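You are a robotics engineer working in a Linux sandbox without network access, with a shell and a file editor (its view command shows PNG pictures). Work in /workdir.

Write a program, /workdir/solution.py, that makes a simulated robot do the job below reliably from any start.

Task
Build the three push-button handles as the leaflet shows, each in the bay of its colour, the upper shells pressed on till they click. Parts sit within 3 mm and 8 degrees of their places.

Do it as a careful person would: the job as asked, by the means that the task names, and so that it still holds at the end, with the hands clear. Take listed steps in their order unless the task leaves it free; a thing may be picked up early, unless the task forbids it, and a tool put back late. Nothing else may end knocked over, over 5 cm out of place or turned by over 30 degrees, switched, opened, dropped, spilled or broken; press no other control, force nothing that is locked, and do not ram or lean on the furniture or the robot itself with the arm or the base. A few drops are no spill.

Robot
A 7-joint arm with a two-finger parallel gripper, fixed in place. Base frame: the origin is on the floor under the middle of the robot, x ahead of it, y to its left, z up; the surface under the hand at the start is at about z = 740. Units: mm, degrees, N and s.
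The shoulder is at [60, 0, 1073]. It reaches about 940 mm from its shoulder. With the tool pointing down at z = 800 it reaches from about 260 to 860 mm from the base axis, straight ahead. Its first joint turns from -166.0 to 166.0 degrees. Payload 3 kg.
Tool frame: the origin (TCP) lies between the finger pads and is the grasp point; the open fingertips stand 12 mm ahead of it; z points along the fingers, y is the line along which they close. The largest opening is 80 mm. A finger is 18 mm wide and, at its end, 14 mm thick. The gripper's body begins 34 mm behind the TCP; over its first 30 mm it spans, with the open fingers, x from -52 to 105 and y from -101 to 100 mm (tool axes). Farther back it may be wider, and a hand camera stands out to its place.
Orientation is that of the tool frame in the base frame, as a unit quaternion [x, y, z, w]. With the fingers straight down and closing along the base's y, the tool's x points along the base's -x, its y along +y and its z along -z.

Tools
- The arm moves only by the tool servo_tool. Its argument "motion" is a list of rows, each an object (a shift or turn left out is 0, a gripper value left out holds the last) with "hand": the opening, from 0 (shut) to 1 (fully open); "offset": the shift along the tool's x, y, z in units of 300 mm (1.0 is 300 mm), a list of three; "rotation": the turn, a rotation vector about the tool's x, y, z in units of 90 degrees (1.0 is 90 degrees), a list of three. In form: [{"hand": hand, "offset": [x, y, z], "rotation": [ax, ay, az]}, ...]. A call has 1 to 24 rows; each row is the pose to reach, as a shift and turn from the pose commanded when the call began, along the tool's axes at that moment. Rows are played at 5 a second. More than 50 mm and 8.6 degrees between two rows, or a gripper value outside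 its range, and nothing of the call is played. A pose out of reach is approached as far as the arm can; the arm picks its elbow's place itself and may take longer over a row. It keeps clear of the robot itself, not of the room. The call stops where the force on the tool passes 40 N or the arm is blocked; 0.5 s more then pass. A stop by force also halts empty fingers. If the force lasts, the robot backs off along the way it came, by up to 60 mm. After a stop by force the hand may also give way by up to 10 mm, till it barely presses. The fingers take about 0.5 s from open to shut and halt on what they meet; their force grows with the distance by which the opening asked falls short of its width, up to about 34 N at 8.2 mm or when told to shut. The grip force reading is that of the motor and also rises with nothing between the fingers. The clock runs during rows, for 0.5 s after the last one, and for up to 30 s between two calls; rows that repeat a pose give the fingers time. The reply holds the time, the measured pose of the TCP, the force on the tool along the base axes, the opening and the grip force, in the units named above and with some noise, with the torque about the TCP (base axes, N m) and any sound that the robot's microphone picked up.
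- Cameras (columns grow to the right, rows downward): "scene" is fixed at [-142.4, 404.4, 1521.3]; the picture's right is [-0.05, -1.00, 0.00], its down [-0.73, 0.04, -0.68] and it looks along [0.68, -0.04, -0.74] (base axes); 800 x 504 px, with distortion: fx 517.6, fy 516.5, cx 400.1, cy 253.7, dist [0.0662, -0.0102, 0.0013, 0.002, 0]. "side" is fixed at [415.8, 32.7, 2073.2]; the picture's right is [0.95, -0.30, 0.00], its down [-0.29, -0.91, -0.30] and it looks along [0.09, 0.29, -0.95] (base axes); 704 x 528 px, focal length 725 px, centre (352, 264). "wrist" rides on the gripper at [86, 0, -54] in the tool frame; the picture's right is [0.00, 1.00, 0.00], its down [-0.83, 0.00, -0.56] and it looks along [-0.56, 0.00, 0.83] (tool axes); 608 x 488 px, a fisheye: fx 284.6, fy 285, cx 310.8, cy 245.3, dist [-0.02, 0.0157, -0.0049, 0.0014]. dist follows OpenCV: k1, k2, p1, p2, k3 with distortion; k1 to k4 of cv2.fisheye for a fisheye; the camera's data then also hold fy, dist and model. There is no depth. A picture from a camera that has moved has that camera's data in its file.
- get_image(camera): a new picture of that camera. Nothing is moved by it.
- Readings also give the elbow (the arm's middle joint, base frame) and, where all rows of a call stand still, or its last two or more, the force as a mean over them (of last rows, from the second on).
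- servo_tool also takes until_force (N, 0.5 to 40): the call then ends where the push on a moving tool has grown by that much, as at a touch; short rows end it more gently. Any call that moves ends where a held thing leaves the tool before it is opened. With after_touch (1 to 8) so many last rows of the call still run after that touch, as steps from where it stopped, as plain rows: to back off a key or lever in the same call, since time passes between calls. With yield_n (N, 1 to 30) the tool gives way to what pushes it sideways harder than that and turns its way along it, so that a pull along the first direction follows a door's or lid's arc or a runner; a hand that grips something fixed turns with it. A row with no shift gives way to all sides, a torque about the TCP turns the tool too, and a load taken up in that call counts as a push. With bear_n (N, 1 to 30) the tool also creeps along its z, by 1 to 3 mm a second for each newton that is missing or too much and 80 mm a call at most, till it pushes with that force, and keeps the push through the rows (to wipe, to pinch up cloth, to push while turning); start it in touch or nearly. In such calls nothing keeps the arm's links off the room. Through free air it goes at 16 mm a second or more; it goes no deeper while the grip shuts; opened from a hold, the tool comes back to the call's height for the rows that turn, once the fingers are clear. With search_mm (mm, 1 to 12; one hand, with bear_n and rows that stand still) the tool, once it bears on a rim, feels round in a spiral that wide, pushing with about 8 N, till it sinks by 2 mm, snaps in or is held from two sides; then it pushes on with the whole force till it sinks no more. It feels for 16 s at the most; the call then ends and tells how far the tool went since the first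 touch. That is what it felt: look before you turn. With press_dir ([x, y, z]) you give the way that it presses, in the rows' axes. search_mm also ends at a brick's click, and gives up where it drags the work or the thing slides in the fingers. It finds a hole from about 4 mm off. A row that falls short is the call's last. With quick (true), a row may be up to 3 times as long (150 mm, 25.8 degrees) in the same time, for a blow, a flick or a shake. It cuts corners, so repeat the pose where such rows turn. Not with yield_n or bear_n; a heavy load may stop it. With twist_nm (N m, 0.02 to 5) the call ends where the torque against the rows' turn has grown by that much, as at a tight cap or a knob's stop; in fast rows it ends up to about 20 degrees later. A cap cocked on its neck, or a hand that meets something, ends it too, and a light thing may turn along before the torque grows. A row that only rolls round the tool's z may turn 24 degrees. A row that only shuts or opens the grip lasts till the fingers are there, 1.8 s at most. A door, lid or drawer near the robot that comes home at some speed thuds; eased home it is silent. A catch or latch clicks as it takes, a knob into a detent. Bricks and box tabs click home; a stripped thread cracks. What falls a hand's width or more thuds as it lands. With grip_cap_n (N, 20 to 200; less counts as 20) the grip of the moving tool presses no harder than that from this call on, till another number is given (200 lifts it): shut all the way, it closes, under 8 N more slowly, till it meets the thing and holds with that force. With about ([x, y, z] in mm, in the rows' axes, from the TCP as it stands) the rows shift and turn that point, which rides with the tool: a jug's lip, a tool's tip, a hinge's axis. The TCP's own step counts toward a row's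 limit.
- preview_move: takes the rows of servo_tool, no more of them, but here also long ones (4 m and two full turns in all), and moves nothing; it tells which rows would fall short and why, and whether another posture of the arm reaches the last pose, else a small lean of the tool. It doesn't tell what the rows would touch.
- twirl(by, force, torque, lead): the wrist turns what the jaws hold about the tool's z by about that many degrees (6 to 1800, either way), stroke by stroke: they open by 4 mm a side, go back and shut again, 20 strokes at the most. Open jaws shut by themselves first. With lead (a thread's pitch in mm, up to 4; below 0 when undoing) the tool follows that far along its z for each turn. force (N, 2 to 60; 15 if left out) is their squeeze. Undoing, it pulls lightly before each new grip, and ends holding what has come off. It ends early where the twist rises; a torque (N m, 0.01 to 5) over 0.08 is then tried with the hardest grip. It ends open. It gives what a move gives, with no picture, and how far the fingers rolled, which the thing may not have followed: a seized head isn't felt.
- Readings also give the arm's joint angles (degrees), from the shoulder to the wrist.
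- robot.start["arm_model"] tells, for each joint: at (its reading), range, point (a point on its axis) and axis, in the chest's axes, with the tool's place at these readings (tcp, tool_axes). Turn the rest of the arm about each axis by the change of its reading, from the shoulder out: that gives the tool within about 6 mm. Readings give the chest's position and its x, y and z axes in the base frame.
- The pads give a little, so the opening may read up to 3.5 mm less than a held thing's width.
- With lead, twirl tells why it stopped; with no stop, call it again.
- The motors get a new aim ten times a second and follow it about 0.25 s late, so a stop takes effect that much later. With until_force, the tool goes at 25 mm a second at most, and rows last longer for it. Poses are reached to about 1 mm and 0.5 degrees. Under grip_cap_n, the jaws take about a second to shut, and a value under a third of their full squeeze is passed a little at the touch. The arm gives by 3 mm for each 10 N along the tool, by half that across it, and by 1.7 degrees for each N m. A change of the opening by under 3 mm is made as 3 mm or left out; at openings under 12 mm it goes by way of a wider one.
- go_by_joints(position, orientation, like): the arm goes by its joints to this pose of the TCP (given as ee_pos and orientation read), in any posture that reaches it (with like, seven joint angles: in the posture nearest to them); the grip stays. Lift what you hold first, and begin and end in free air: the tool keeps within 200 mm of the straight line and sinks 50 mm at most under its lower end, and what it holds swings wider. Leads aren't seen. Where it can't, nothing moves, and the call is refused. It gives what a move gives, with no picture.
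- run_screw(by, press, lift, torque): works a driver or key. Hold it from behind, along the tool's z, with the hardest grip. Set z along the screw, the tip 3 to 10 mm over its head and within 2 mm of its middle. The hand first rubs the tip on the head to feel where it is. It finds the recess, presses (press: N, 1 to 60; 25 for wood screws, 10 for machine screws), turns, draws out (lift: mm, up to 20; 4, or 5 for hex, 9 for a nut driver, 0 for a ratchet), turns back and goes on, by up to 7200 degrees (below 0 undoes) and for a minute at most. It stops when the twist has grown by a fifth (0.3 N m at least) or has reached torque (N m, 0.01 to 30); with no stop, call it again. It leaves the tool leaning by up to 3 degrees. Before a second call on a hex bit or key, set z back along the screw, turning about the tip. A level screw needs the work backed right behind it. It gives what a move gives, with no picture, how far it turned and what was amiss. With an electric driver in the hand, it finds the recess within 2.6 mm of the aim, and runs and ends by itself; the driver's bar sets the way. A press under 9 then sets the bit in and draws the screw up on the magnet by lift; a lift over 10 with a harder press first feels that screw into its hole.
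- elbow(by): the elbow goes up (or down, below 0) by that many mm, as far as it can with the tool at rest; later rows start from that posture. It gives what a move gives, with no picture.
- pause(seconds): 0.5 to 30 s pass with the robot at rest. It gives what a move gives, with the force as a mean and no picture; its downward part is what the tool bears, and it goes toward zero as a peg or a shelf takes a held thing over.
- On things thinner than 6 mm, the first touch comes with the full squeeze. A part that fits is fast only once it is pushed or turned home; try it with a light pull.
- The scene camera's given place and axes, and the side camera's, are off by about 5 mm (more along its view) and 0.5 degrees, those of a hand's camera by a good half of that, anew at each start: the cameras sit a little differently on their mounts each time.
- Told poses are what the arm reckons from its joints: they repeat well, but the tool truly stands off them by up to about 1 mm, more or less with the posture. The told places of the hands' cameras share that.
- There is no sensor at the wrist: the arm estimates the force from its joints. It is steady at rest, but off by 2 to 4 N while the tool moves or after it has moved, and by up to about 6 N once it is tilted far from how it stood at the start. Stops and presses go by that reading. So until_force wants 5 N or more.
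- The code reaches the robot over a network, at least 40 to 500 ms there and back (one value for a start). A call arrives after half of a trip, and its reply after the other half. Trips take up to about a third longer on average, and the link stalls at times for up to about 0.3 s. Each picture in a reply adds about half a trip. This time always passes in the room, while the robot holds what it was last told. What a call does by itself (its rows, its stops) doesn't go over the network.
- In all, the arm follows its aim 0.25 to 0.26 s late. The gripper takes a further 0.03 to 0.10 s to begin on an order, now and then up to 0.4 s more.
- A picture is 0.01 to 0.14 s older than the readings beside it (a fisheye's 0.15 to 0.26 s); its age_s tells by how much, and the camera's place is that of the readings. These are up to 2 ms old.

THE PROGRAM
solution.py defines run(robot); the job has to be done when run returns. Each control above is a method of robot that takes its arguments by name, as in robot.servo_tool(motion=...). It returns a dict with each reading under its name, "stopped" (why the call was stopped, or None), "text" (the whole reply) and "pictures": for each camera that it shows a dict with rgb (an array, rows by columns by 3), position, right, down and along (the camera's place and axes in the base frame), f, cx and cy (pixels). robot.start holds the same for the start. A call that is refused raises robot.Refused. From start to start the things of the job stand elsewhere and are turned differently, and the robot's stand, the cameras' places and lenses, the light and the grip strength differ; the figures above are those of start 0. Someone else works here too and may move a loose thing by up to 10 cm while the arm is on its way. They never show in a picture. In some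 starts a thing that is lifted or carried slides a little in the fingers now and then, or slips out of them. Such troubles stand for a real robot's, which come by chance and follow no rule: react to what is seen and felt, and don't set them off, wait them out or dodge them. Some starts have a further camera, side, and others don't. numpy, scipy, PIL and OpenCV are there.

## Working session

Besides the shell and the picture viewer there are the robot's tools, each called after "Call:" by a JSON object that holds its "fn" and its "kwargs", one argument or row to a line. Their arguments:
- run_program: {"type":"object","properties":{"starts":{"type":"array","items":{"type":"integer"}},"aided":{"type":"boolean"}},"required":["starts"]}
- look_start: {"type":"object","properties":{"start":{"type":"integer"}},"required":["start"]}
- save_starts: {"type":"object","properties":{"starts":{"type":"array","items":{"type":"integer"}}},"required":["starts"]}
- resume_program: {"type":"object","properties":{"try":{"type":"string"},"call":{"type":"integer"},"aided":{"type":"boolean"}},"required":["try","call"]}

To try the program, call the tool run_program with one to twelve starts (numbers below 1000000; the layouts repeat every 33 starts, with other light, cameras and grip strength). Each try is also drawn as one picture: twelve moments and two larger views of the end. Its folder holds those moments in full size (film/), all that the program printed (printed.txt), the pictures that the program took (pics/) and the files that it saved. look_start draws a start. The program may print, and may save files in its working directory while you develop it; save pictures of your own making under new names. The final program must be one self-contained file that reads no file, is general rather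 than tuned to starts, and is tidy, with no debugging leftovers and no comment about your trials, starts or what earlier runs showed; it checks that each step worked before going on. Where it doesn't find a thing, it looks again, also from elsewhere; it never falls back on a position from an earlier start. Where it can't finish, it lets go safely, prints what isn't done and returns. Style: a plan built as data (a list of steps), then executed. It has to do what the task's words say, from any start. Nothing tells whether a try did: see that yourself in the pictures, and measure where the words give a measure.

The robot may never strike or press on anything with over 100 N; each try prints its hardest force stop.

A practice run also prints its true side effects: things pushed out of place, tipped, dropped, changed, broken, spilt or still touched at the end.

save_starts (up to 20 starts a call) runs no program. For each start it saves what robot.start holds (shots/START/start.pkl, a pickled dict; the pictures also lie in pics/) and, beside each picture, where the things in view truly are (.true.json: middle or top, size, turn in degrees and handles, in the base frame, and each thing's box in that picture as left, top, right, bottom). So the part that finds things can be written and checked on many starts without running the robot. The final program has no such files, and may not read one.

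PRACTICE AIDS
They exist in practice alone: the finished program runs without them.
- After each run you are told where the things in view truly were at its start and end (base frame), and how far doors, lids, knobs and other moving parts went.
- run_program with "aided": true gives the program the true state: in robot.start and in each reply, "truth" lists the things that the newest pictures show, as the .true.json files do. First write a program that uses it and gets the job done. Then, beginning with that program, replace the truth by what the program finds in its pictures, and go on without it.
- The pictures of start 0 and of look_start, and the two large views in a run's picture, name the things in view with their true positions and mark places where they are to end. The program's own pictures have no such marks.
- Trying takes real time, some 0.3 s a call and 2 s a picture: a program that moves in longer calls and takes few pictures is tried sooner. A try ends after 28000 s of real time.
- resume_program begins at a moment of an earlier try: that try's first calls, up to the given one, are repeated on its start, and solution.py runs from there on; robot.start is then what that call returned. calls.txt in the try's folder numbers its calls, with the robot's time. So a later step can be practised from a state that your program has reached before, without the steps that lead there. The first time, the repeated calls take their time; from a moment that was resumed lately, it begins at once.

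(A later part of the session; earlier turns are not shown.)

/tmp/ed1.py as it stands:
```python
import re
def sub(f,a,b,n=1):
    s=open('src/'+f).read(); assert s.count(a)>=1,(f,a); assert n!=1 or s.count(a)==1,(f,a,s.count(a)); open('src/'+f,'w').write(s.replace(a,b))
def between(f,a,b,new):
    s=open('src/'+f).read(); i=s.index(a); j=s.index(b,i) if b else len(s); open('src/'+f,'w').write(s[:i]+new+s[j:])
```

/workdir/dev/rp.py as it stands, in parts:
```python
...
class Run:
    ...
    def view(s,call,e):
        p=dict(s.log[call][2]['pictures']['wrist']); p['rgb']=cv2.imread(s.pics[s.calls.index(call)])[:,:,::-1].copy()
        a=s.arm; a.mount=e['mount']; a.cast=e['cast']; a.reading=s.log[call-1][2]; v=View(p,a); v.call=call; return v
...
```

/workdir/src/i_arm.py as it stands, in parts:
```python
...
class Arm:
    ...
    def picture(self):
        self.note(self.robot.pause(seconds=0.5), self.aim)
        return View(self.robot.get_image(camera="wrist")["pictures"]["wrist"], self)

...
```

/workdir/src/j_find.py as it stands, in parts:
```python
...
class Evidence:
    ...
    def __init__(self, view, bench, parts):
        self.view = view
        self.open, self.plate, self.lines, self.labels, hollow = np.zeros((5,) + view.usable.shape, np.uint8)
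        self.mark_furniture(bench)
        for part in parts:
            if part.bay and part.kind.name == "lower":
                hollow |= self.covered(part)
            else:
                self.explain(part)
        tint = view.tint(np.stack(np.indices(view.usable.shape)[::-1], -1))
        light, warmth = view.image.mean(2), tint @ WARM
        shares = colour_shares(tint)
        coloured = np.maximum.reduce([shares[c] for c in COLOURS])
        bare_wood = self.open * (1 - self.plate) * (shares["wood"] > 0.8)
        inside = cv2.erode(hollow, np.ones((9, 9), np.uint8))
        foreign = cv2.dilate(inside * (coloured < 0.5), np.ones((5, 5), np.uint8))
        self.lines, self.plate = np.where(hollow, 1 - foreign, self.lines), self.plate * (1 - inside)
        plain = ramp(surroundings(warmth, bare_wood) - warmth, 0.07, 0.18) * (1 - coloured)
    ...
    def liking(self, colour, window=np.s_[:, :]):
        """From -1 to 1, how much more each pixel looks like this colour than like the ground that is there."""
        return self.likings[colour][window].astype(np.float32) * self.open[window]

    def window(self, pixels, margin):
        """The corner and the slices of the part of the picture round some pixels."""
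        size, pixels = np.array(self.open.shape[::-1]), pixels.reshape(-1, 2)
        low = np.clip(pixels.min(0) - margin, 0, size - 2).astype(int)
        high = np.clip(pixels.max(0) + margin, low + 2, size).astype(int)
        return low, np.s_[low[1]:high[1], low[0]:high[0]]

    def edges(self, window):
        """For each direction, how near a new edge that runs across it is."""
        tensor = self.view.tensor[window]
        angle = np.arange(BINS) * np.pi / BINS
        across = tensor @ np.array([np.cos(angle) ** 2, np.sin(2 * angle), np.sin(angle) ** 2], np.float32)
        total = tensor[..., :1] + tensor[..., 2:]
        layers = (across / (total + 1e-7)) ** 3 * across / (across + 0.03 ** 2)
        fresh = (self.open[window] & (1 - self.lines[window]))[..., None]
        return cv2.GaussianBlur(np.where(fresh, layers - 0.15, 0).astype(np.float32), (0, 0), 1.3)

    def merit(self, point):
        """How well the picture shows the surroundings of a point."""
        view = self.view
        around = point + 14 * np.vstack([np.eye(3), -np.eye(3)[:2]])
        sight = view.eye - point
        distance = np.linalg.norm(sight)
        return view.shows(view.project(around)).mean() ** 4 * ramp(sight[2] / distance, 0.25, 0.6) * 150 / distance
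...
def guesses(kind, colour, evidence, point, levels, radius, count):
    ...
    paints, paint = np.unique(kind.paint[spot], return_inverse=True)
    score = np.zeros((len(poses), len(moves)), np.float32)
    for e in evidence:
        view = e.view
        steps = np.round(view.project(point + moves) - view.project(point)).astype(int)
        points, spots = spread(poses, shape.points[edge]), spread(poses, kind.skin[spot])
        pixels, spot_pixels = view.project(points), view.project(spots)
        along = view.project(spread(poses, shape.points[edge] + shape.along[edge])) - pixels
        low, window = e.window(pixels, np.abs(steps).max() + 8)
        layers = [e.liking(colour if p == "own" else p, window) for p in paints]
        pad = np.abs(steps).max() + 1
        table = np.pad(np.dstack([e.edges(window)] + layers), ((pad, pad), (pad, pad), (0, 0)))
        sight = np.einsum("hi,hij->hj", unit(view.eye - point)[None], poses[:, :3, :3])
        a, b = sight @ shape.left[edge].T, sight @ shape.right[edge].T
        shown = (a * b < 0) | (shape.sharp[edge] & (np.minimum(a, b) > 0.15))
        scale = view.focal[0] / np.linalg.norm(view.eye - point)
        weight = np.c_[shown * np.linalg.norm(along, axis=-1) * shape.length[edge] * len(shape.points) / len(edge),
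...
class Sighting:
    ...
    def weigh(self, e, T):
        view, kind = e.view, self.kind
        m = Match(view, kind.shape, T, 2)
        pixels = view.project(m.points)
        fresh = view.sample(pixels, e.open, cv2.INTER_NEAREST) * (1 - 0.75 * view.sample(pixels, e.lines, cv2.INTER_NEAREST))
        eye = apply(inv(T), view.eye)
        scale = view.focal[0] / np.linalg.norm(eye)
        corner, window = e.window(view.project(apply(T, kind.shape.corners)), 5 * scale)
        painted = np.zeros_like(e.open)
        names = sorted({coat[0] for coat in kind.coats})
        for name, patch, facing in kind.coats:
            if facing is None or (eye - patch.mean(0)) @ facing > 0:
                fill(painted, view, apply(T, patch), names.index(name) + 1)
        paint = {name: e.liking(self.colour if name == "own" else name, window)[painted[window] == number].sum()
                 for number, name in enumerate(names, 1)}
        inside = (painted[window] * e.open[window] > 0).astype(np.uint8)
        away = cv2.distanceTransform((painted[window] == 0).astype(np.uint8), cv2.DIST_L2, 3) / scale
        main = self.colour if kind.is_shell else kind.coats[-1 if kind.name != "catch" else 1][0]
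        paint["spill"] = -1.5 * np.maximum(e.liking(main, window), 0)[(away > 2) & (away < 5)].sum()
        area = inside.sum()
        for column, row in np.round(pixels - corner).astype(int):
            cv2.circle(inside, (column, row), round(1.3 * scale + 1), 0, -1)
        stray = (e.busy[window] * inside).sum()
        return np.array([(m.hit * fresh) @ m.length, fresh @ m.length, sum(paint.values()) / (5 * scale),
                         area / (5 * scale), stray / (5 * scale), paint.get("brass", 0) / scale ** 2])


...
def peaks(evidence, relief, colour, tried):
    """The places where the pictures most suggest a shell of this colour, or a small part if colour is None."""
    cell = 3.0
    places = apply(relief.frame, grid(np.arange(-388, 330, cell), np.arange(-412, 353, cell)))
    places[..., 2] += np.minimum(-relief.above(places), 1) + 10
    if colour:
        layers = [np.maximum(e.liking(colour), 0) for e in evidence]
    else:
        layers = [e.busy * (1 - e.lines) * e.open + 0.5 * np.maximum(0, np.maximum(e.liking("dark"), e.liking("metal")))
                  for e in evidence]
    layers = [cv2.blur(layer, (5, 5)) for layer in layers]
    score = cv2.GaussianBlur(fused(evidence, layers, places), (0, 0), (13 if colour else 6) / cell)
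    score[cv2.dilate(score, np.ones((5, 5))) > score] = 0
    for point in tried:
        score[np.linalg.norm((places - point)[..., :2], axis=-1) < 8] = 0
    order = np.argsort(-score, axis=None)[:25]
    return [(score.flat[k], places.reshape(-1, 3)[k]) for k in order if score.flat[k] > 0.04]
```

Call:
{"fn": "run_program", "kwargs": {
  "starts": [1,2,3,4,5,6,8,9,10,11,25,26],
  "aided": true
}}

```text
start 1: the simulator could not run this start; take another

start 2: the simulator could not run this start; take another

start 3: the simulator could not run this start; take another

start 4: the program did not end by itself; ended at 93 s after 75 calls; force stops 0; side effects: none; picture: runs/016_start4/film.png
truly, at the start (base frame, mm): red lower shell middle [514.0, 38.0, 753.0], turned 71.0 degrees; metal shaft socket middle [526.0, -417.0, 748.0], turned 154.0 degrees; white catch middle [717.0, -166.0, 751.0], turned -63.0 degrees; black push button middle [614.0, -126.0, 758.0], turned 165.0 degrees; yellow lower shell middle [601.0, 99.0, 756.0], turned -18.0 degrees; metal shaft socket middle [572.0, -251.0, 753.0], turned -29.0 degrees; white catch middle [656.0, -187.0, 757.0], turned 164.0 degrees; black push button middle [554.0, -484.0, 750.0], turned -143.0 degrees; teal lower shell middle [682.0, 7.0, 756.0], turned -21.0 degrees; metal shaft socket middle [574.0, -433.0, 748.0], turned -81.0 degrees; white catch middle [749.0, -226.0, 749.0], turned 173.0 degrees; black push button middle [648.0, -271.0, 759.0], turned 174.0 degrees; red upper shell middle [786.0, -151.0, 749.0], turned 9.0 degrees; yellow upper shell middle [495.0, -146.0, 749.0], turned -159.0 degrees; teal upper shell middle [468.0, 154.0, 749.0], turned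 -131.0 degrees; silver top cap middle [585.0, 265.0, 763.0], turned -90.0 degrees
truly, at the end (base frame, mm): red lower shell middle [514.0, 38.0, 753.0], turned 71.0 degrees; metal shaft socket middle [526.0, -417.0, 748.0], turned 154.0 degrees; white catch middle [717.0, -166.0, 751.0], turned -63.0 degrees; black push button middle [614.0, -126.0, 758.0], turned 165.0 degrees; yellow lower shell middle [601.0, 99.0, 756.0], turned -18.0 degrees; metal shaft socket middle [572.0, -251.0, 753.0], turned -29.0 degrees; white catch middle [656.0, -187.0, 757.0], turned 164.0 degrees; black push button middle [554.0, -484.0, 750.0], turned -143.0 degrees; teal lower shell middle [682.0, 7.0, 756.0], turned -21.0 degrees; metal shaft socket middle [574.0, -433.0, 748.0], turned -81.0 degrees; white catch middle [749.0, -226.0, 749.0], turned 173.0 degrees; black push button middle [648.0, -271.0, 759.0], turned 174.0 degrees; red upper shell middle [786.0, -151.0, 749.0], turned 9.0 degrees; yellow upper shell middle [495.0, -146.0, 749.0], turned -159.0 degrees; teal upper shell middle [468.0, 154.0, 749.0], turned -131.0 degrees; button board middle [658.0, -345.0, 749.0], turned -94.0 degrees

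start 5: the program ran to its end; ended at 1192 s after 704 calls; force stops 0; side effects: none; picture: runs/016_start5/film.png
truly, at the start (base frame, mm): red lower shell middle [644.0, 263.0, 756.0], turned 86.0 degrees; metal shaft socket middle [722.0, -330.0, 748.0], turned -127.0 degrees; white catch middle [717.0, -65.0, 749.0], turned -116.0 degrees; black push button middle [546.0, -340.0, 750.0], turned 37.0 degrees; yellow lower shell middle [697.0, 105.0, 756.0], turned 177.0 degrees; metal shaft socket middle [484.0, -217.0, 748.0], turned -4.0 degrees; white catch middle [657.0, 5.0, 757.0], turned 107.0 degrees; black push button middle [543.0, -132.0, 750.0], turned -122.0 degrees; teal lower shell middle [430.0, 172.0, 747.0], turned 57.0 degrees; metal shaft socket middle [654.0, -392.0, 748.0], turned -174.0 degrees; white catch middle [554.0, -249.0, 758.0], turned -113.0 degrees; black push button middle [807.0, -235.0, 750.0], turned 168.0 degrees; red upper shell middle [778.0, 37.0, 749.0], turned 102.0 degrees; yellow upper shell middle [574.0, 50.0, 753.0], turned -12.0 degrees; teal upper shell middle [750.0, 262.0, 753.0], turned -137.0 degrees; shell board middle [620.0, 203.0, 744.0], turned -94.0 degrees
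truly, at the end (base frame, mm): red lower shell middle [644.0, 37.0, 755.0], turned -90.0 degrees; metal shaft socket middle [620.0, -25.0, 763.0], turned 178.0 degrees; white catch middle [650.0, 37.0, 760.0], turned -90.0 degrees; black push button middle [652.0, -87.0, 772.0], turned 79.0 degrees; yellow lower shell middle [644.0, -25.0, 755.0], turned -90.0 degrees; metal shaft socket middle [619.0, 37.0, 763.0], turned -89.0 degrees; white catch middle [649.0, -25.0, 760.0], turned -90.0 degrees; black push button middle [652.0, 37.0, 772.0], turned 56.0 degrees; teal lower shell middle [644.0, -87.0, 755.0], turned -90.0 degrees; metal shaft socket middle [619.0, -86.0, 763.0], turned -89.0 degrees; white catch middle [650.0, -86.0, 760.0], turned -90.0 degrees; black push button middle [652.0, -25.0, 772.0], turned 169.0 degrees; red upper shell middle [640.0, 37.0, 769.0], turned -89.0 degrees; yellow upper shell middle [640.0, -25.0, 769.0], turned -90.0 degrees; teal upper shell middle [640.0, -87.0, 769.0], turned -90.0 degrees; button board middle [606.0, -231.0, 749.0], turned -94.0 degrees
fit the lower in the red bay: the part slipped out of the fingers
fit the socket in the yellow bay: the part slipped out of the fingers
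the red handle is done
the yellow handle is done
the teal handle is done

start 6: the simulator could not run this start; take another

start 8: the simulator could not run this start; take another

start 9: the program ran to its end; ended at 1208 s after 693 calls; force stops 0; side effects: none; picture: runs/016_start9/film.png
truly, at the start (base frame, mm): red lower shell middle [322.0, 390.0, 747.0], turned -132.0 degrees; metal shaft socket middle [656.0, 269.0, 757.0], turned 23.0 degrees; white catch middle [441.0, 371.0, 749.0], turned 2.0 degrees; black push button middle [348.0, 464.0, 750.0], turned 64.0 degrees; yellow lower shell middle [256.0, 604.0, 752.0], turned -129.0 degrees; metal shaft socket middle [667.0, 536.0, 748.0], turned -162.0 degrees; white catch middle [482.0, 236.0, 749.0], turned 153.0 degrees; black push button middle [465.0, 262.0, 749.0], turned -29.0 degrees; teal lower shell middle [558.0, 595.0, 747.0], turned -88.0 degrees; metal shaft socket middle [659.0, 128.0, 748.0], turned 128.0 degrees; white catch middle [593.0, 520.0, 749.0], turned 123.0 degrees; black push button middle [773.0, 405.0, 750.0], turned 159.0 degrees; red upper shell middle [285.0, 489.0, 749.0], turned 145.0 degrees; yellow upper shell middle [465.0, 657.0, 758.0], turned -42.0 degrees; teal upper shell middle [400.0, 590.0, 758.0], turned -145.0 degrees; button board middle [670.0, 275.0, 749.0], turned -40.0 degrees
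truly, at the end (base frame, mm): red lower shell middle [465.0, 517.0, 755.0], turned -45.0 degrees; metal shaft socket middle [448.0, 500.0, 763.0], turned -44.0 degrees; white catch middle [512.0, 478.0, 760.0], turned -44.0 degrees; black push button middle [514.0, 480.0, 772.0], turned 86.0 degrees; yellow lower shell middle [508.0, 473.0, 755.0], turned -45.0 degrees; metal shaft socket middle [536.0, 412.0, 763.0], turned -46.0 degrees; white catch middle [557.0, 433.0, 760.0], turned -45.0 degrees; black push button middle [471.0, 523.0, 772.0], turned -79.0 degrees; teal lower shell middle [552.0, 429.0, 755.0], turned -45.0 degrees; metal shaft socket middle [492.0, 457.0, 763.0], turned -46.0 degrees; white catch middle [469.0, 521.0, 760.0], turned -45.0 degrees; black push button middle [559.0, 435.0, 772.0], turned 177.0 degrees; red upper shell middle [462.0, 514.0, 769.0], turned -45.0 degrees; yellow upper shell middle [506.0, 471.0, 769.0], turned -45.0 degrees; teal upper shell middle [550.0, 427.0, 769.0], turned -45.0 degrees; shell board middle [386.0, 651.0, 744.0], turned -42.0 degrees
fit the lower in the yellow bay: the fingers did not close on the part as planned
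fit the socket in the teal bay: the part is not to be seen
the red handle is done
the yellow handle is done
the teal handle is done

start 10: the program ran to its end; ended at 1258 s after 674 calls; force stops 0; side effects: none; picture: runs/016_start10/film.png
truly, at the start (base frame, mm): red lower shell middle [666.0, 4.0, 756.0], turned 136.0 degrees; metal shaft socket middle [534.0, -442.0, 748.0], turned 0.0 degrees; white catch middle [804.0, -74.0, 749.0], turned 93.0 degrees; black push button middle [785.0, -314.0, 750.0], turned -127.0 degrees; yellow lower shell middle [476.0, 35.0, 747.0], turned 68.0 degrees; metal shaft socket middle [626.0, -157.0, 756.0], turned -93.0 degrees; white catch middle [583.0, -360.0, 758.0], turned 4.0 degrees; black push button middle [714.0, -401.0, 759.0], turned 87.0 degrees; teal lower shell middle [596.0, 90.0, 756.0], turned -90.0 degrees; metal shaft socket middle [736.0, -164.0, 748.0], turned 20.0 degrees; white catch middle [537.0, -134.0, 749.0], turned -116.0 degrees; black push button middle [791.0, -419.0, 750.0], turned -68.0 degrees; red upper shell middle [858.0, 159.0, 749.0], turned -143.0 degrees; yellow upper shell middle [770.0, 60.0, 756.0], turned -57.0 degrees; teal upper shell middle [720.0, 180.0, 757.0], turned -23.0 degrees; silver top cap middle [585.0, 265.0, 763.0], turned -90.0 degrees
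truly, at the end (base frame, mm): red lower shell middle [644.0, -63.0, 755.0], turned -90.0 degrees; metal shaft socket middle [619.0, -187.0, 763.0], turned -90.0 degrees; white catch middle [649.0, -125.0, 760.0], turned -90.0 degrees; black push button middle [652.0, -63.0, 772.0], turned -121.0 degrees; yellow lower shell middle [644.0, -125.0, 755.0], turned -90.0 degrees; metal shaft socket middle [619.0, -125.0, 763.0], turned -90.0 degrees; white catch middle [649.0, -187.0, 760.0], turned -90.0 degrees; black push button middle [652.0, -125.0, 772.0], turned 80.0 degrees; teal lower shell middle [644.0, -187.0, 755.0], turned -90.0 degrees; metal shaft socket middle [619.0, -63.0, 763.0], turned -90.0 degrees; white catch middle [650.0, -63.0, 760.0], turned -89.0 degrees; black push button middle [652.0, -188.0, 772.0], turned -69.0 degrees; red upper shell middle [640.0, -63.0, 769.0], turned -90.0 degrees; yellow upper shell middle [640.0, -125.0, 769.0], turned -90.0 degrees; teal upper shell middle [640.0, -187.0, 769.0], turned -90.0 degrees; button board middle [613.0, -323.0, 749.0], turned -92.0 degrees
put on and press the red upper shell: the part is not where it was expected
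the red handle is done
the yellow handle is done
the teal handle is done

start 11: the simulator could not run this start; take another

start 25: the program ran to its end; ended at 1294 s after 742 calls; force stops 0; side effects: none; picture: runs/016_start25/film.png
truly, at the start (base frame, mm): red lower shell middle [852.0, 141.0, 747.0], turned 74.0 degrees; metal shaft socket middle [628.0, -287.0, 757.0], turned -174.0 degrees; white catch middle [641.0, -104.0, 757.0], turned -75.0 degrees; black push button middle [448.0, -376.0, 750.0], turned 77.0 degrees; yellow lower shell middle [596.0, 194.0, 747.0], turned 89.0 degrees; metal shaft socket middle [641.0, -203.0, 756.0], turned 31.0 degrees; white catch middle [518.0, -183.0, 749.0], turned 172.0 degrees; black push button middle [528.0, 0.0, 750.0], turned 157.0 degrees; teal lower shell middle [748.0, -140.0, 747.0], turned 67.0 degrees; metal shaft socket middle [594.0, -226.0, 755.0], turned -6.0 degrees; white catch middle [543.0, -480.0, 749.0], turned 94.0 degrees; black push button middle [705.0, -487.0, 750.0], turned 8.0 degrees; red upper shell middle [671.0, 23.0, 758.0], turned 69.0 degrees; yellow upper shell middle [534.0, 109.0, 757.0], turned 61.0 degrees; teal upper shell middle [573.0, -72.0, 753.0], turned 5.0 degrees; button board middle [604.0, -338.0, 749.0], turned -95.0 degrees
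truly, at the end (base frame, mm): red lower shell middle [644.0, -63.0, 755.0], turned -90.0 degrees; metal shaft socket middle [620.0, -64.0, 763.0], turned -90.0 degrees; white catch middle [650.0, -125.0, 760.0], turned -90.0 degrees; black push button middle [652.0, -126.0, 772.0], turned -56.0 degrees; yellow lower shell middle [644.0, -125.0, 755.0], turned -90.0 degrees; metal shaft socket middle [620.0, -187.0, 763.0], turned -90.0 degrees; white catch middle [649.0, -64.0, 760.0], turned -90.0 degrees; black push button middle [652.0, -64.0, 772.0], turned -11.0 degrees; teal lower shell middle [644.0, -187.0, 755.0], turned -90.0 degrees; metal shaft socket middle [619.0, -125.0, 763.0], turned -90.0 degrees; white catch middle [649.0, -187.0, 760.0], turned -90.0 degrees; black push button middle [652.0, -188.0, 772.0], turned 89.0 degrees; red upper shell middle [640.0, -63.0, 769.0], turned -90.0 degrees; yellow upper shell middle [640.0, -125.0, 769.0], turned -90.0 degrees; teal upper shell middle [640.0, -187.0, 769.0], turned -90.0 degrees; button board middle [604.0, -338.0, 749.0], turned -95.0 degrees
fit the lower in the red bay: no free way for the hand
put on and press the teal upper shell: the part slipped out of the fingers
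the red handle is done
the yellow handle is done
the teal handle is done

start 26: the simulator could not run this start; take another
```

```bash
cd /workdir; ls runs | grep 016; for d in runs/016_start*; do echo $d; ls $d | tr '\n' ' '; echo; done; cat runs/016_start4/printed.txt | tail; tail -3 runs/016_start4/trace.txt | cut -c1-200; tail -3 runs/016_start4/calls.txt | cut -c1-200; free -m; cat /sys/fs/cgroup/memory.events /sys/fs/cgroup/memory.peak /sys/fs/cgroup/memory.max 2>/dev/null; dmesg 2>/dev/null | tail; df -h /workdir /tmp; du -sh runs
```

```text
016_start1
016_start10
016_start11
016_start2
016_start25
016_start26
016_start3
016_start4
016_start5
016_start6
016_start8
016_start9
runs/016_start1
pics printed.txt solution.py trace.txt 
runs/016_start10
calls.txt film film.png pics printed.txt solution.py trace.pkl trace.txt 
runs/016_start11
pics printed.txt solution.py trace.txt 
runs/016_start2
pics printed.txt solution.py trace.txt 
runs/016_start25
calls.txt film film.png pics printed.txt solution.py trace.pkl trace.txt 
runs/016_start26
pics printed.txt solution.py trace.txt 
runs/016_start3
pics printed.txt solution.py trace.txt 
runs/016_start4
calls.txt film film.png pics printed.txt solution.py trace.txt 
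runs/016_start5
calls.txt film film.png pics printed.txt solution.py trace.pkl trace.txt 
runs/016_start6
pics printed.txt solution.py trace.txt 
runs/016_start8
pics printed.txt solution.py trace.txt 
runs/016_start9
calls.txt film film.png pics printed.txt solution.py trace.pkl trace.txt 
[75] identify CLEAR None button mid [ 553.  -484.5  750.8] r 230 e 0.60/0.45 p 0.48 b 0  yaw 91.1 tilt 0.0 views [39, 36, 42, 33] (2.1s)
[75] identify CLEAR None button mid [ 647.2 -270.7  759.9] r 357 e 0.63/0.45 p 0.56 b 0  yaw 62.1 tilt 0.0 views [75, 63, 42, 66] (2.2s)
[75] identify CLEAR None socket mid [ 525.2 -417.4  748. ] r 603 e 0.56/0.47 p 0.52 b 0  yaw -116.4 tilt 5.9 views [39, 42, 36, 33] (1.6s)
73 91.8 s go_by_joints
74 92.9 s pause
75 93.0 s get_image
               total        used        free      shared  buff/cache   available
Mem:            3984         376        3486          13         347        3608
Swap:              0           0           0
Filesystem      Size  Used Avail Use% Mounted on
/dev/vda        252G  3.2G   78G   4% /
/dev/vda        252G  3.2G   78G   4% /
1.6G	runs
```

```bash
cd /workdir && cat src/b_view.py src/f_colour.py src/e_fit.py; cat dev/t34.py; cat dev/lib.py | head -30
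```

```text
# ---------------------------------------------------------------- pictures


class View:
    """One picture with its camera: projection, rays and sampling; arm: given if the camera is the hand's."""

    def __init__(self, picture, arm=None):
        u, _, vt = np.linalg.svd(np.array([picture[k] for k in ("right", "down", "along")], float).T)
        self.told = pose(picture["position"], u @ vt)
        self.pose = self.told @ arm.mount if arm and arm.mount is not None else self.told
        self.focal = np.array([picture["f"], picture.get("fy", picture["f"])], float)
        self.centre = np.array([picture["cx"], picture["cy"]], float)
        self.fisheye = picture.get("model") == "fisheye"
        self.dist = np.array(picture.get("dist", np.zeros(5)), float)
        self.image = cv2.GaussianBlur(np.asarray(picture["rgb"], np.float32), (0, 0), 0.6)
        self.usable = np.ones(self.image.shape[:2], np.uint8)
        if arm:
            self.tool = self.told @ arm.tool_from_camera
            self.mask_hand(arm.gap, 2.5 if arm.mount is None else 0.7)
        self.cast = np.array(arm.cast if arm else (0, 0), np.float32)
        level = cv2.GaussianBlur(self.image.mean(2), (0, 0), 1.5)[..., None] + 30
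        gx, gy = (cv2.Scharr(self.image, cv2.CV_32F, *d) / (32 * level) for d in ((1, 0), (0, 1)))
        self.tensor = np.stack([(gx * gx).mean(2), (gx * gy).mean(2), (gy * gy).mean(2)], -1)

    def tint(self, pixels):
        """log(red / green) and log(blue / green), free of the camera's colour cast."""
        logs = np.log(self.sample(pixels) + 6)
        return logs[..., [0, 2]] - logs[..., 1:2] - self.cast

    @property
    def eye(self):
        return self.pose[:3, 3]

    def within(self, frame):
        """The same picture with its camera given in another frame."""
        view = copy.copy(self)
        view.pose = inv(frame) @ self.pose
        return view

    def mask_hand(self, gap, margin):
        """Mark the fingers, the gripper's body and the lens's dark rim as of no use."""
        rows, columns = np.indices(self.usable.shape)
        self.usable[np.hypot(columns - self.centre[0], rows - self.centre[1]) > 1.04 * self.focal[0]] = 0
        for piece in fingers(gap, tip=9.5):
            outline = cv2.convexHull(np.round(self.project(apply(self.tool, piece))).astype(np.int32))
            cv2.fillConvexPoly(self.usable, outline, 0)
        rim = self.project(apply(self.tool, [(9, y, -32.5) for y in np.linspace(-150, 150, 31)]))
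        self.usable[rows > np.interp(columns[0], rim[:, 0], rim[:, 1])] = 0
        size = 2 * round(3 * margin) + 1
        self.usable = cv2.erode(self.usable, np.ones((size, size), np.uint8), borderValue=0)

    def lens(self, q):
        """Pixels of points given in the camera's own frame."""
        k = self.dist
        if self.fisheye:
            r = np.hypot(q[..., 0], q[..., 1]) + 1e-9
            t = np.arctan2(r, q[..., 2])
            s = t * t
            flat = q[..., :2] * (t * (1 + s * (k[0] + s * (k[1] + s * (k[2] + s * k[3])))) / r)[..., None]
        else:
            flat = np.clip(q[..., :2] / np.maximum(q[..., 2:], 1e-3), -1.5, 1.5)
            x, y = flat[..., 0], flat[..., 1]
            s = x * x + y * y
            g = 1 + s * (k[0] + s * (k[1] + s * k[4]))
            flat = np.stack([x * g + 2 * k[2] * x * y + k[3] * (s + 2 * x * x),
                             y * g + k[2] * (s + 2 * y * y) + 2 * k[3] * x * y], -1)
        return flat * self.focal + self.centre

    def project(self, points):
        return self.lens((np.asarray(points, float) - self.eye) @ self.pose[:3, :3])

    def rays(self, pixels):
        pixels = np.asarray(pixels, float)
        flat = (pixels - self.centre) / self.focal
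        for _ in range(6):
            if self.fisheye:
                t = np.linalg.norm(flat, axis=-1, keepdims=True) + 1e-9
                q = np.concatenate([flat * np.sin(t) / t, np.cos(t)], -1)
            else:
                q = np.concatenate([flat, np.ones_like(flat[..., :1])], -1)
            flat = flat + (pixels - self.lens(q)) / self.focal
        return unit(q) @ self.pose[:3, :3].T

    def on_level(self, pixels, z):
        d = self.rays(pixels)
        return self.eye + d * ((z - self.eye[2]) / d[..., 2])[..., None]

    def sample(self, pixels, layer=None, how=cv2.INTER_LINEAR):
        """Values of the picture (or of a layer of its size) at any array of pixels."""
        layer = self.image if layer is None else layer
        flat = np.asarray(pixels, np.float32).reshape(-1, 2)
        grid = np.zeros((len(flat) // 512 + 1, 512, 2), np.float32)
        grid.reshape(-1, 2)[:len(flat)] = flat
        values = cv2.remap(layer, grid, None, how).reshape((-1,) + layer.shape[2:])
        return values[:len(flat)].reshape(np.shape(pixels)[:-1] + layer.shape[2:])

    def shows(self, pixels):
        return self.sample(pixels, self.usable, cv2.INTER_NEAREST) > 0


# ---------------------------------------------------------------- colours, and finding the jig by them

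WARM = np.array([0.6, -0.8], np.float32)


def colour_shares(tint):
    """How much each pixel looks like each of the colours on the bench."""
    a, b = tint[..., 0], tint[..., 1]
    warmth = tint @ WARM
    red, teal = ramp(a + 0.8 * b, 0.2, 0.45), ramp(-a, 0.2, 0.45)
    yellow = ramp(-b - 0.6 * np.maximum(a, 0), 0.42, 0.62)
    plain = ramp(warmth, 0.25, 0.1)
    return {"red": red, "teal": teal, "yellow": yellow, "grey": plain * (1 - teal) * (1 - red),
            "wood": np.clip(1 - red - teal - yellow - plain, 0, 1)}


def spot_jig(view, level, warmth):
    """The likeliest rough pose of the grey plate with its three labels, and a score from 0 to 1.

    warmth: the colour cast supposed for the camera.
    """
    cell = 4.0
    places = grid(np.arange(-400, 1050, cell), np.arange(-1000, 1000, cell), level + PLATE)
    pixels = view.project(places)
    shown = view.shows(pixels) & ((places - view.eye) @ view.pose[:3, 2] > 0)
    tint = view.tint(pixels) - warmth * WARM
    shares = {k: np.where(shown, s, 0.25).astype(np.float32) for k, s in colour_shares(tint).items()}
    around = [a + (b - a) * u for a, b in rectangle((-72, 72), (-110, 110), 0) for u in np.arange(0, 1, 0.1)]
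    pattern = [("grey", grid(np.arange(-36, 57, 8), np.arange(-92, 93, 12)), 0.375), ("wood", np.array(around), 0.25)]
    pattern += [(c, grid([-52.5], BAY_Y[c] + np.arange(-12, 13, 4)), 0.125) for c in COLOURS]
    labelled = cv2.dilate(shares["red"] + shares["teal"], np.ones((51, 51))) > 0.5
    likely = labelled & (cv2.blur(shares["grey"], (25, 25)) > 0.45)
    likely[:35] = likely[-35:] = likely[:, :35] = likely[:, -35:] = False
    cells = np.flatnonzero(likely)
    best = (0.0, None)
    for yaw in range(0, 360, 4) if len(cells) else ():
        score = 0
        for colour, points, weight in pattern:
            steps = np.round(apply(turn(Z, yaw), points.reshape(-1, 3)) / cell).astype(int) @ (shown.shape[1], 1, 0)
            score = score + weight * shares[colour].ravel()[cells[:, None] + steps].mean(1)
        if score.max() > best[0]:
            best = (score.max(), pose(places.reshape(-1, 3)[cells[score.argmax()]]) @ turn(Z, yaw))
    return best


def spot_jig_in(view):
    return max((spot_jig(view, TABLE_LEVEL, warmth) for warmth in (0.06, 0.18)), key=lambda found: found[0])

# ---------------------------------------------------------------- fitting shapes to the edges in pictures


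SWELL = 0.2  # by how much bevels and glare may make a thing look thicker or thinner


class Match:
    """The edges of a shape at pose T, each paired with the likeliest edge of the picture."""

    def __init__(self, view, shape, T, reach, blockers=()):
        index, outline = shape.seen(apply(inv(T), view.eye))
        points = apply(T, shape.points[index])
        pixels = view.project(points)
        keep = view.shows(pixels)
        for other, where in blockers:
            back = inv(where)
            keep &= ~other.hides(apply(back, points), apply(back, view.eye), 0.3)
        self.index, self.outline, self.points, pixels = index[keep], outline[keep], points[keep], pixels[keep]
        slopes = (view.project(self.points[:, None] + 0.1 * np.eye(3)) - pixels[:, None]) / 0.1
        tangent = np.einsum("ni,nij->nj", shape.along[self.index] @ T[:3, :3].T, slopes)
        self.length = np.linalg.norm(tangent, axis=1) * shape.length[self.index]
        n = unit(tangent[:, ::-1] * (1, -1))
        self.slope = np.einsum("nij,nj->ni", slopes, n)
        self.outward = np.sum(self.slope * (unit(shape.left + shape.right)[self.index] @ T[:3, :3].T), 1)
        steps = np.arange(-math.ceil(reach) - 1, math.ceil(reach) + 2)
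        tensor = view.sample(pixels[:, None] + steps[:, None] * n[:, None], view.tensor)
        across = np.einsum("nsk,nk->ns", tensor, np.c_[n[:, 0] ** 2, 2 * n[:, 0] * n[:, 1], n[:, 1] ** 2])
        straight = (across / (tensor[..., 0] + tensor[..., 2] + 1e-7))[:, 1:-1]
        g = np.sqrt(np.maximum(across, 0))
        before, here, after = g[:, :-2], g[:, 1:-1], g[:, 2:]
        offset = steps[1:-1] + np.clip((after - before) / (2 * (2 * here - before - after) + 1e-7), -0.5, 0.5)
        quality = ((here >= before) & (here > after)) * straight ** 2 * here ** 2 / (here ** 2 + 0.018 ** 2)
        best = (quality * here ** 0.35 * np.exp(-(offset / reach) ** 2)).argmax(1)
        rows = np.arange(len(best))
        self.offset, self.quality = offset[rows, best], quality[rows, best]
        self.weight = self.length * self.quality / (1 + (self.offset / (0.4 * reach)) ** 2) ** 1.5
        self.hit = self.quality * np.exp(-0.5 * (self.offset / 0.8) ** 2)

    def rows(self, T):
        """How the offsets change when the shape shifts along and turns about the axes of T."""
        return np.c_[self.slope @ T[:3, :3], np.cross(self.points - T[:3, 3], self.slope) @ T[:3, :3]]


def adjust(views, shape, T, reaches, mm=30.0, degrees=30.0, blockers=(), slack=0.5):
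    """The pose near T at which a shape's edges lie on those of the pictures, and the pose that each picture sees.

    mm, degrees: how far it may be from T, along and about the base axes; slack: how far a camera's place may be off.
    """
    count, middle = len(views), shape.middle
    spreads = np.r_[np.broadcast_to(mm, 3), np.radians(np.broadcast_to(degrees, 3)), [slack] * 3 * count, SWELL]
    prior, centre, start, x = np.diag(spreads ** -2.0), apply(T, middle), T, np.zeros(len(spreads))
    seen = [T] * count
    for reach in reaches:
        H, b = prior.copy(), -prior @ x
        for k, view in enumerate(views):
            m = Match(view, shape, seen[k], reach, blockers)
            J = np.zeros((len(m.offset), len(x)))
            J[:, :6], J[:, 6 + 3 * k:9 + 3 * k], J[:, -1] = m.rows(pose(apply(T, middle))), m.slope, m.outward
            weight = m.weight / max(1.0, reach / 2) ** 2
            H, b = H + J.T @ (J * weight[:, None]), b + J.T @ (weight * (m.offset - x[-1] * m.outward))
        x = x + np.linalg.solve(H, b)
        T = about(centre, twist(x[:6])) @ start
        seen = [pose(offset) @ T for offset in x[6:-1].reshape(-1, 3)]
    return T, seen


def agreement(views, shape, T, blockers=()):
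    """The share of the shape's visible edges that the pictures show there."""
    matches = [Match(view, shape, T, 2, blockers) for view in views]
    return sum(m.hit @ m.length for m in matches) / (sum(m.length.sum() for m in matches) + 20)


def calibrate(views, T):
    """How the camera sits on its mount, and the jig's pose, from pictures taken with the hand turned.

    Each picture is allowed a small error of its own, as the arm stands a little off its told pose.
    """
    mount, own = np.eye(4), np.zeros((len(views), 6))
    prior = np.diag([1e-1] * 3 + [1e4] * 3 + [1e-3] * 6)
    loose = np.diag(np.repeat([0.4, math.radians(0.1)], 3) ** -2)
    for reach in (16, 16, 14, 12, 10, 8, 6, 6, 5, 4, 3, 2.5, 2, 2, 2):
        H, b, kept = prior.copy(), np.zeros(12), []
        for view, error in zip(views, own):
            view.pose = view.told @ mount @ twist(error)
            m = Match(view, JIG if reach < 3 else BARE_JIG, T, reach)
            J, weight = np.c_[-m.rows(view.pose), m.rows(T)], m.weight / min(9, max(1, reach / 2) ** 2)
            Hk, bk = J.T @ (J * weight[:, None]), J.T @ (weight * m.offset)
            give, pull = np.linalg.inv(Hk[:6, :6] + loose), bk[:6] - loose @ error
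            H, b = H + Hk - Hk[:, :6] @ give @ Hk[:6], b + bk - Hk[:, :6] @ give @ pull
            kept.append((give, pull, Hk[:6]))
        step = np.linalg.solve(H, b)
        own += [give @ (pull - tie @ step) for give, pull, tie in kept]
        mount, T = mount @ twist(step[:6]), T @ twist(step[6:])
    for view, error in zip(views, own):
        view.pose = view.told @ mount @ twist(error)
    return mount, T

# offline search on the survey pictures of a run
from rp import *
from truth import *
NM={'lower':'lower shell','upper':'upper shell','socket':'shaft socket','catch':'white catch','button':'push button'}
for n in sys.argv[1:]:
    r=Run(n); e=r.events('identify')[0]; sc=r.scout(e); V=[r.view(c,e) for c in r.calls[7:] if c<=e['call']]
    sc.leaflet=find_leaflet(V,sc.jig); sc.set_jig(sc.jig); sc.look_round=lambda p,*a,**k:(print('   close look',p.round()),[])[1]
    t=time.time(); sc.search(V); print(n,len(sc.parts),time.time()-t)
    for q in parts(r.number):
        d=[np.linalg.norm(p.middle-q['centre']) for p in sc.parts if q['name'].endswith(NM[p.kind.name])]
        if not d or min(d)>5: print('  missed',q['name'],q['centre'])
import glob,pickle,json,sys,time
sys.path.insert(0,'/workdir/dev')
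for _f in sorted(glob.glob('/workdir/src/*.py')):
    exec(compile(open(_f).read(),_f,'exec'))
np.set_printoptions(precision=2,suppress=True,linewidth=170)
def loadpic(path):
    p=json.load(open(path.replace('.png','.json'))); p['rgb']=cv2.imread(path)[:,:,::-1].copy(); return p
def overlay(v,items,centre=None,half=80,k=4,flip=True,dots=True):
    c=v.project(centre if centre is not None else apply(items[0][1],items[0][0].middle))
    M=np.array([[k,0,k*(half-c[0])],[0,k,k*(half-c[1])]],float)
    if flip: M=np.array([[-k,0,k*(half+c[0])],[0,-k,k*(half+c[1])]],float)
    n=int(2*half*k)
    im=cv2.warpAffine(np.clip(v.image,0,255).astype(np.uint8)[:,:,::-1],M,(n,n),flags=cv2.INTER_CUBIC)
    if dots:
      for (sh,T),col in zip(items,itertools.cycle([(0,255,0),(255,0,255),(255,255,0)])):
        i,o=sh.seen(apply(inv(T),v.eye)); uv=v.project(apply(T,sh.points[i]))@M[:,:2].T+M[:,2]
        for q in uv:
            if np.abs(q).max()<1e4: cv2.circle(im,(int(q[0]*8),int(q[1]*8)),7,col,-1,cv2.LINE_AA,3)
    return im
def sheet(ims,cols,path='/workdir/v/a.png'):
    ims=list(ims)
    while len(ims)%cols: ims.append(np.zeros_like(ims[0]))
    cv2.imwrite(path,np.vstack([np.hstack(ims[i:i+cols]) for i in range(0,len(ims),cols)]))
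```

```bash
cd /workdir && grep -n "\.image\|\.tensor\|\.busy\|\.likings\|\.heights\|widened\|\.plate\|\.labels\|\.sample(" src/*.py dev/lib.py dev/trace.py | cut -c1-170; for s in 5 9 10 25; do tail -n1 runs/016_start$s/trace.txt; done; python3 -c "import numpy,cv2;print(numpy.__version__,cv2.__version__,cv2.getNumThreads())"; cp -r src src_016
```

```text
src/b_view.py:15:        self.image = cv2.GaussianBlur(np.asarray(picture["rgb"], np.float32), (0, 0), 0.6)
src/b_view.py:16:        self.usable = np.ones(self.image.shape[:2], np.uint8)
src/b_view.py:21:        level = cv2.GaussianBlur(self.image.mean(2), (0, 0), 1.5)[..., None] + 30
src/b_view.py:22:        gx, gy = (cv2.Scharr(self.image, cv2.CV_32F, *d) / (32 * level) for d in ((1, 0), (0, 1)))
src/b_view.py:23:        self.tensor = np.stack([(gx * gx).mean(2), (gx * gy).mean(2), (gy * gy).mean(2)], -1)
src/b_view.py:27:        logs = np.log(self.sample(pixels) + 6)
src/b_view.py:90:        layer = self.image if layer is None else layer
src/b_view.py:98:        return self.sample(pixels, self.usable, cv2.INTER_NEAREST) > 0
src/e_fit.py:26:        tensor = view.sample(pixels[:, None] + steps[:, None] * n[:, None], view.tensor)
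src/h_bench.py:42:        self.heights = np.full((990, 1360), -PLATE, np.float32) if heights is None else heights
src/h_bench.py:43:        self.widened = {0: self.heights}
src/h_bench.py:47:        heights = self.heights.copy()
src/h_bench.py:67:        if radius not in self.widened:
src/h_bench.py:69:            self.widened[radius] = cv2.dilate(self.heights, disc)
src/h_bench.py:71:        cell = np.clip(local[..., :2] - self.ORIGIN + 0.5, 0, np.array(self.heights.shape) - 1).astype(int)
src/h_bench.py:72:        return local[..., 2] - self.widened[radius][cell[..., 0], cell[..., 1]]
src/h_bench.py:76:        distance = cv2.distanceTransform((self.heights < 0.5 - PLATE).astype(np.uint8), cv2.DIST_L2, 5)
src/j_find.py:36:        self.open, self.plate, self.lines, self.labels, hollow = np.zeros((5,) + view.usable.shape, np.uint8)
src/j_find.py:44:        light, warmth = view.image.mean(2), tint @ WARM
src/j_find.py:47:        bare_wood = self.open * (1 - self.plate) * (shares["wood"] > 0.8)
src/j_find.py:50:        self.lines, self.plate = np.where(hollow, 1 - foreign, self.lines), self.plate * (1 - inside)
src/j_find.py:53:        plate_shade = light / surroundings(light, self.open * self.plate * (1 - self.lines))
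src/j_find.py:54:        dark = np.where(self.plate, ramp(plate_shade, 0.5, 0.35), ramp(shade, 0.9, 0.65) * (0.3 + 0.7 * plain))
src/j_find.py:60:                       white=np.where(self.plate, -dark - coloured, 1.8 * plain - 0.8 - 1.5 * dark),
src/j_find.py:61:                       metal=np.where(self.plate, dull, 1.3 * plain - 0.3) - dark - coloured)
src/j_find.py:64:        self.likings = {name: (layer * (1 - self.labels)).astype(np.float16) for name, layer in likings.items()}
src/j_find.py:65:        strength = view.tensor[..., 0] + view.tensor[..., 2]
src/j_find.py:66:        self.busy = strength / (strength + 0.03 ** 2)
src/j_find.py:77:            cv2.fillPoly(self.plate, traced(view, jig, rectangle((-62, 62), (-100, 100), z)), 1, shift=3)
src/j_find.py:86:            cv2.fillPoly(self.labels, traced(view, jig, rectangle((-59.5, -45.5), (y - 17, y + 17), 0)), 1, shift=3)
src/j_find.py:87:        self.lines = cv2.dilate(self.lines | self.labels, np.ones((3, 3), np.uint8))
src/j_find.py:101:        return self.likings[colour][window].astype(np.float32) * self.open[window]
src/j_find.py:112:        tensor = self.view.tensor[window]
src/j_find.py:146:        total, weights = total + weight * e.view.sample(pixels, layer), weights + weight
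src/j_find.py:159:        light = cv2.GaussianBlur(np.log(view.sample(pixels).mean(-1) + 20), (0, 0), 1)
src/j_find.py:323:        fresh = view.sample(pixels, e.open, cv2.INTER_NEAREST) * (1 - 0.75 * view.sample(pixels, e.lines, cv2.INTER_NEAREST))
src/j_find.py:341:        stray = (e.busy[window] * inside).sum()
src/j_find.py:401:        layers = [e.busy * (1 - e.lines) * e.open + 0.5 * np.maximum(0, np.maximum(e.liking("dark"), e.liking("metal")))
dev/lib.py:13:    im=cv2.warpAffine(np.clip(v.image,0,255).astype(np.uint8)[:,:,::-1],M,(n,n),flags=cv2.INTER_CUBIC)
[704] end t=1192 cpu 210
[691] end t=1208 cpu 250
[674] end t=1257 cpu 225
[742] end t=1294 cpu 218
2.3.5 4.12.0 2
```

```bash
cd /workdir && cat > /tmp/e1.py <<'EOF'
exec(open('/tmp/ed1.py').read())
sub('b_view.py','''        self.image = cv2.GaussianBlur(np.asarray(picture["rgb"], np.float32), (0, 0), 0.6)
        self.usable = np.ones(self.image.shape[:2], np.uint8)
''','''        image = cv2.GaussianBlur(np.asarray(picture["rgb"], np.float32), (0, 0), 0.6)
        self.image, self.usable = np.round(image).astype(np.uint8), np.ones(image.shape[:2], np.uint8)
''')
sub('b_view.py','''        level = cv2.GaussianBlur(self.image.mean(2), (0, 0), 1.5)[..., None] + 30
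        gx, gy = (cv2.Scharr(self.image, cv2.CV_32F, *d) / (32 * level) for d in ((1, 0), (0, 1)))
        self.tensor = np.stack([(gx * gx).mean(2), (gx * gy).mean(2), (gy * gy).mean(2)], -1)

    def tint(self, pixels):
        """log(red / green) and log(blue / green), free of the camera's colour cast."""
        logs = np.log(self.sample(pixels) + 6)
''','''        level = cv2.GaussianBlur(image.mean(2), (0, 0), 1.5)[..., None] + 30
        gx, gy = (cv2.Scharr(image, cv2.CV_32F, *d) / (32 * level) for d in ((1, 0), (0, 1)))
        self.tensor = np.stack([(a * b).mean(2).astype(np.float16) for a, b in ((gx, gx), (gx, gy), (gy, gy))], -1)

    def tint(self, pixels=None):
        """log(red / green) and log(blue / green), free of the camera's colour cast, at some pixels or at all."""
        logs = np.log((self.image if pixels is None else self.sample(pixels)) + np.float32(6))
''')
between('b_view.py','    def sample(self',None,'''    def window(self, pixels, margin):
        """The corner and the slices of the part of the picture round some pixels."""
        size, pixels = np.array(self.usable.shape[::-1]), pixels.reshape(-1, 2)
        low = np.clip(pixels.min(0, initial=1e6) - margin, 0, size - 2).astype(int)
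        high = np.clip(pixels.max(0, initial=0) + margin, low + 2, size).astype(int)
        return low, np.s_[low[1]:high[1], low[0]:high[0]]

    def sample(self, pixels, layer=None, smooth=True):
        """Values of the picture (or of a layer of its size) at any array of pixels."""
        layer = self.image if layer is None else layer
        flat = np.asarray(pixels, np.float32).reshape(-1, 2)
        if smooth:
            corner, window = self.window(flat, 2)
            flat, layer = flat - corner, layer[window].astype(np.float32)
        rows = np.zeros((len(flat) // 512 + 1, 512, 2), np.float32)
        rows.reshape(-1, 2)[:len(flat)] = flat
        values = cv2.remap(layer, rows, None, cv2.INTER_LINEAR if smooth else cv2.INTER_NEAREST)
        return values.reshape((-1,) + layer.shape[2:])[:len(flat)].reshape(np.shape(pixels)[:-1] + layer.shape[2:])

    def shows(self, pixels):
        return self.sample(pixels, self.usable, False) > 0

''')
sub('j_find.py','''hollow = np.zeros((5,) + view.usable.shape, np.uint8)''','''hollow = (np.zeros_like(view.usable) for _ in range(5))''')
sub('j_find.py','''view.tint(np.stack(np.indices(view.usable.shape)[::-1], -1))''','view.tint()')
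sub('j_find.py','view.image.mean(2), tint','view.image.mean(2, np.float32), tint')
sub('j_find.py','''        self.likings = {name: (layer * (1 - self.labels)).astype(np.float16) for name, layer in likings.items()}
        strength = view.tensor[..., 0] + view.tensor[..., 2]
        self.busy = strength / (strength + 0.03 ** 2)
''','''        self.likings = {name: np.round(40 * layer * (1 - self.labels)).astype(np.int8) for name, layer in likings.items()}
''')
between('j_find.py','        return self.likings[colour][window]','    def edges(self','''        return self.likings[colour][window] / np.float32(40) * self.open[window]

    def busy(self, window=np.s_[:, :]):
        """From 0 to 1, how much of an edge there is at each pixel."""
        tensor = self.view.tensor[window].astype(np.float32)
        strength = tensor[..., 0] + tensor[..., 2]
        return strength / (strength + 0.03 ** 2)

''')
sub('j_find.py','tensor = self.view.tensor[window]\n','tensor = self.view.tensor[window].astype(np.float32)\n')
sub('j_find.py','low, window = e.window(','low, window = view.window(')
sub('j_find.py','corner, window = e.window(','corner, window = view.window(')
sub('j_find.py','view.sample(pixels, e.open, cv2.INTER_NEAREST) * (1 - 0.75 * view.sample(pixels, e.lines, cv2.INTER_NEAREST))','view.sample(pixels, e.open, False) * (1 - 0.75 * view.sample(pixels, e.lines, False))')
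sub('j_find.py','e.busy[window]','e.busy(window)')
sub('j_find.py','''        layers = [np.maximum(e.liking(colour), 0) for e in evidence]
    else:
        layers = [e.busy * (1 - e.lines) * e.open + 0.5 * np.maximum(0, np.maximum(e.liking("dark"), e.liking("metal")))
                  for e in evidence]
    layers = [cv2.blur(layer, (5, 5)) for layer in layers]
''','''        layers = (np.maximum(e.liking(colour), 0) for e in evidence)
    else:
        layers = (e.busy() * (1 - e.lines) * e.open + 0.5 * np.maximum(0, np.maximum(e.liking("dark"), e.liking("metal")))
                  for e in evidence)
    layers = (cv2.blur(layer, (5, 5)) for layer in layers)
''')
EOF
python3 /tmp/e1.py; cd dev; export OMP_NUM_THREADS=1 OPENBLAS_NUM_THREADS=1; python3 t43.py; python3 t34.py 016_start5 016_start9; sed 's#/workdir/src/#/workdir/src_016/#' lib.py > /tmp/lib_old.py; mkdir -p /tmp/old; cp rp.py truth.py t34.py /tmp/old/; sed 's#/workdir/src/#/workdir/src_016/#; s#/workdir/dev#/tmp/old#' lib.py > /tmp/old/lib.py; cd /tmp/old; python3 t34.py 016_start5 016_start9
```

```text
libs [78, 78]
import [105, 111]
run [123, 136]
scout [125, 136]
views 18 [184, 194]
boards [188, 212]
leaflet [188, 188]
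evidence [281, 281]
search [202, 301]
grasp [202, 202]
grasp [202, 202]
grasp [202, 202]
grasp [202, 202]
grasp [202, 202]
grasp [202, 202]
grasp dense [216, 261]
grasp dense [260, 313]
016_start5 15 22.85410785675049
   close look [660. 126. 747.]
   close look [657. 269. 756.]
   close look [465. 262. 749.]
   close look [669. 537. 747.]
   close look [502. 896. 759.]
   close look [959. 363. 755.]
   close look [424. 567. 758.]
   close look [389. 573. 761.]
016_start9 11 35.86578822135925
  missed metal shaft socket [656.0, 269.0, 757.0]
  missed metal shaft socket [667.0, 536.0, 748.0]
  missed black push button [465.0, 262.0, 749.0]
  missed metal shaft socket [659.0, 128.0, 748.0]
016_start5 15 18.841853141784668
   close look [660. 126. 747.]
   close look [657. 269. 755.]
   close look [465. 262. 749.]
   close look [669. 537. 747.]
   close look [502. 896. 759.]
   close look [424. 567. 758.]
   close look [957. 366. 753.]
   close look [389. 573. 761.]
016_start9 11 27.529468536376953
  missed metal shaft socket [656.0, 269.0, 757.0]
  missed metal shaft socket [667.0, 536.0, 748.0]
  missed black push button [465.0, 262.0, 749.0]
  missed metal shaft socket [659.0, 128.0, 748.0]
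```

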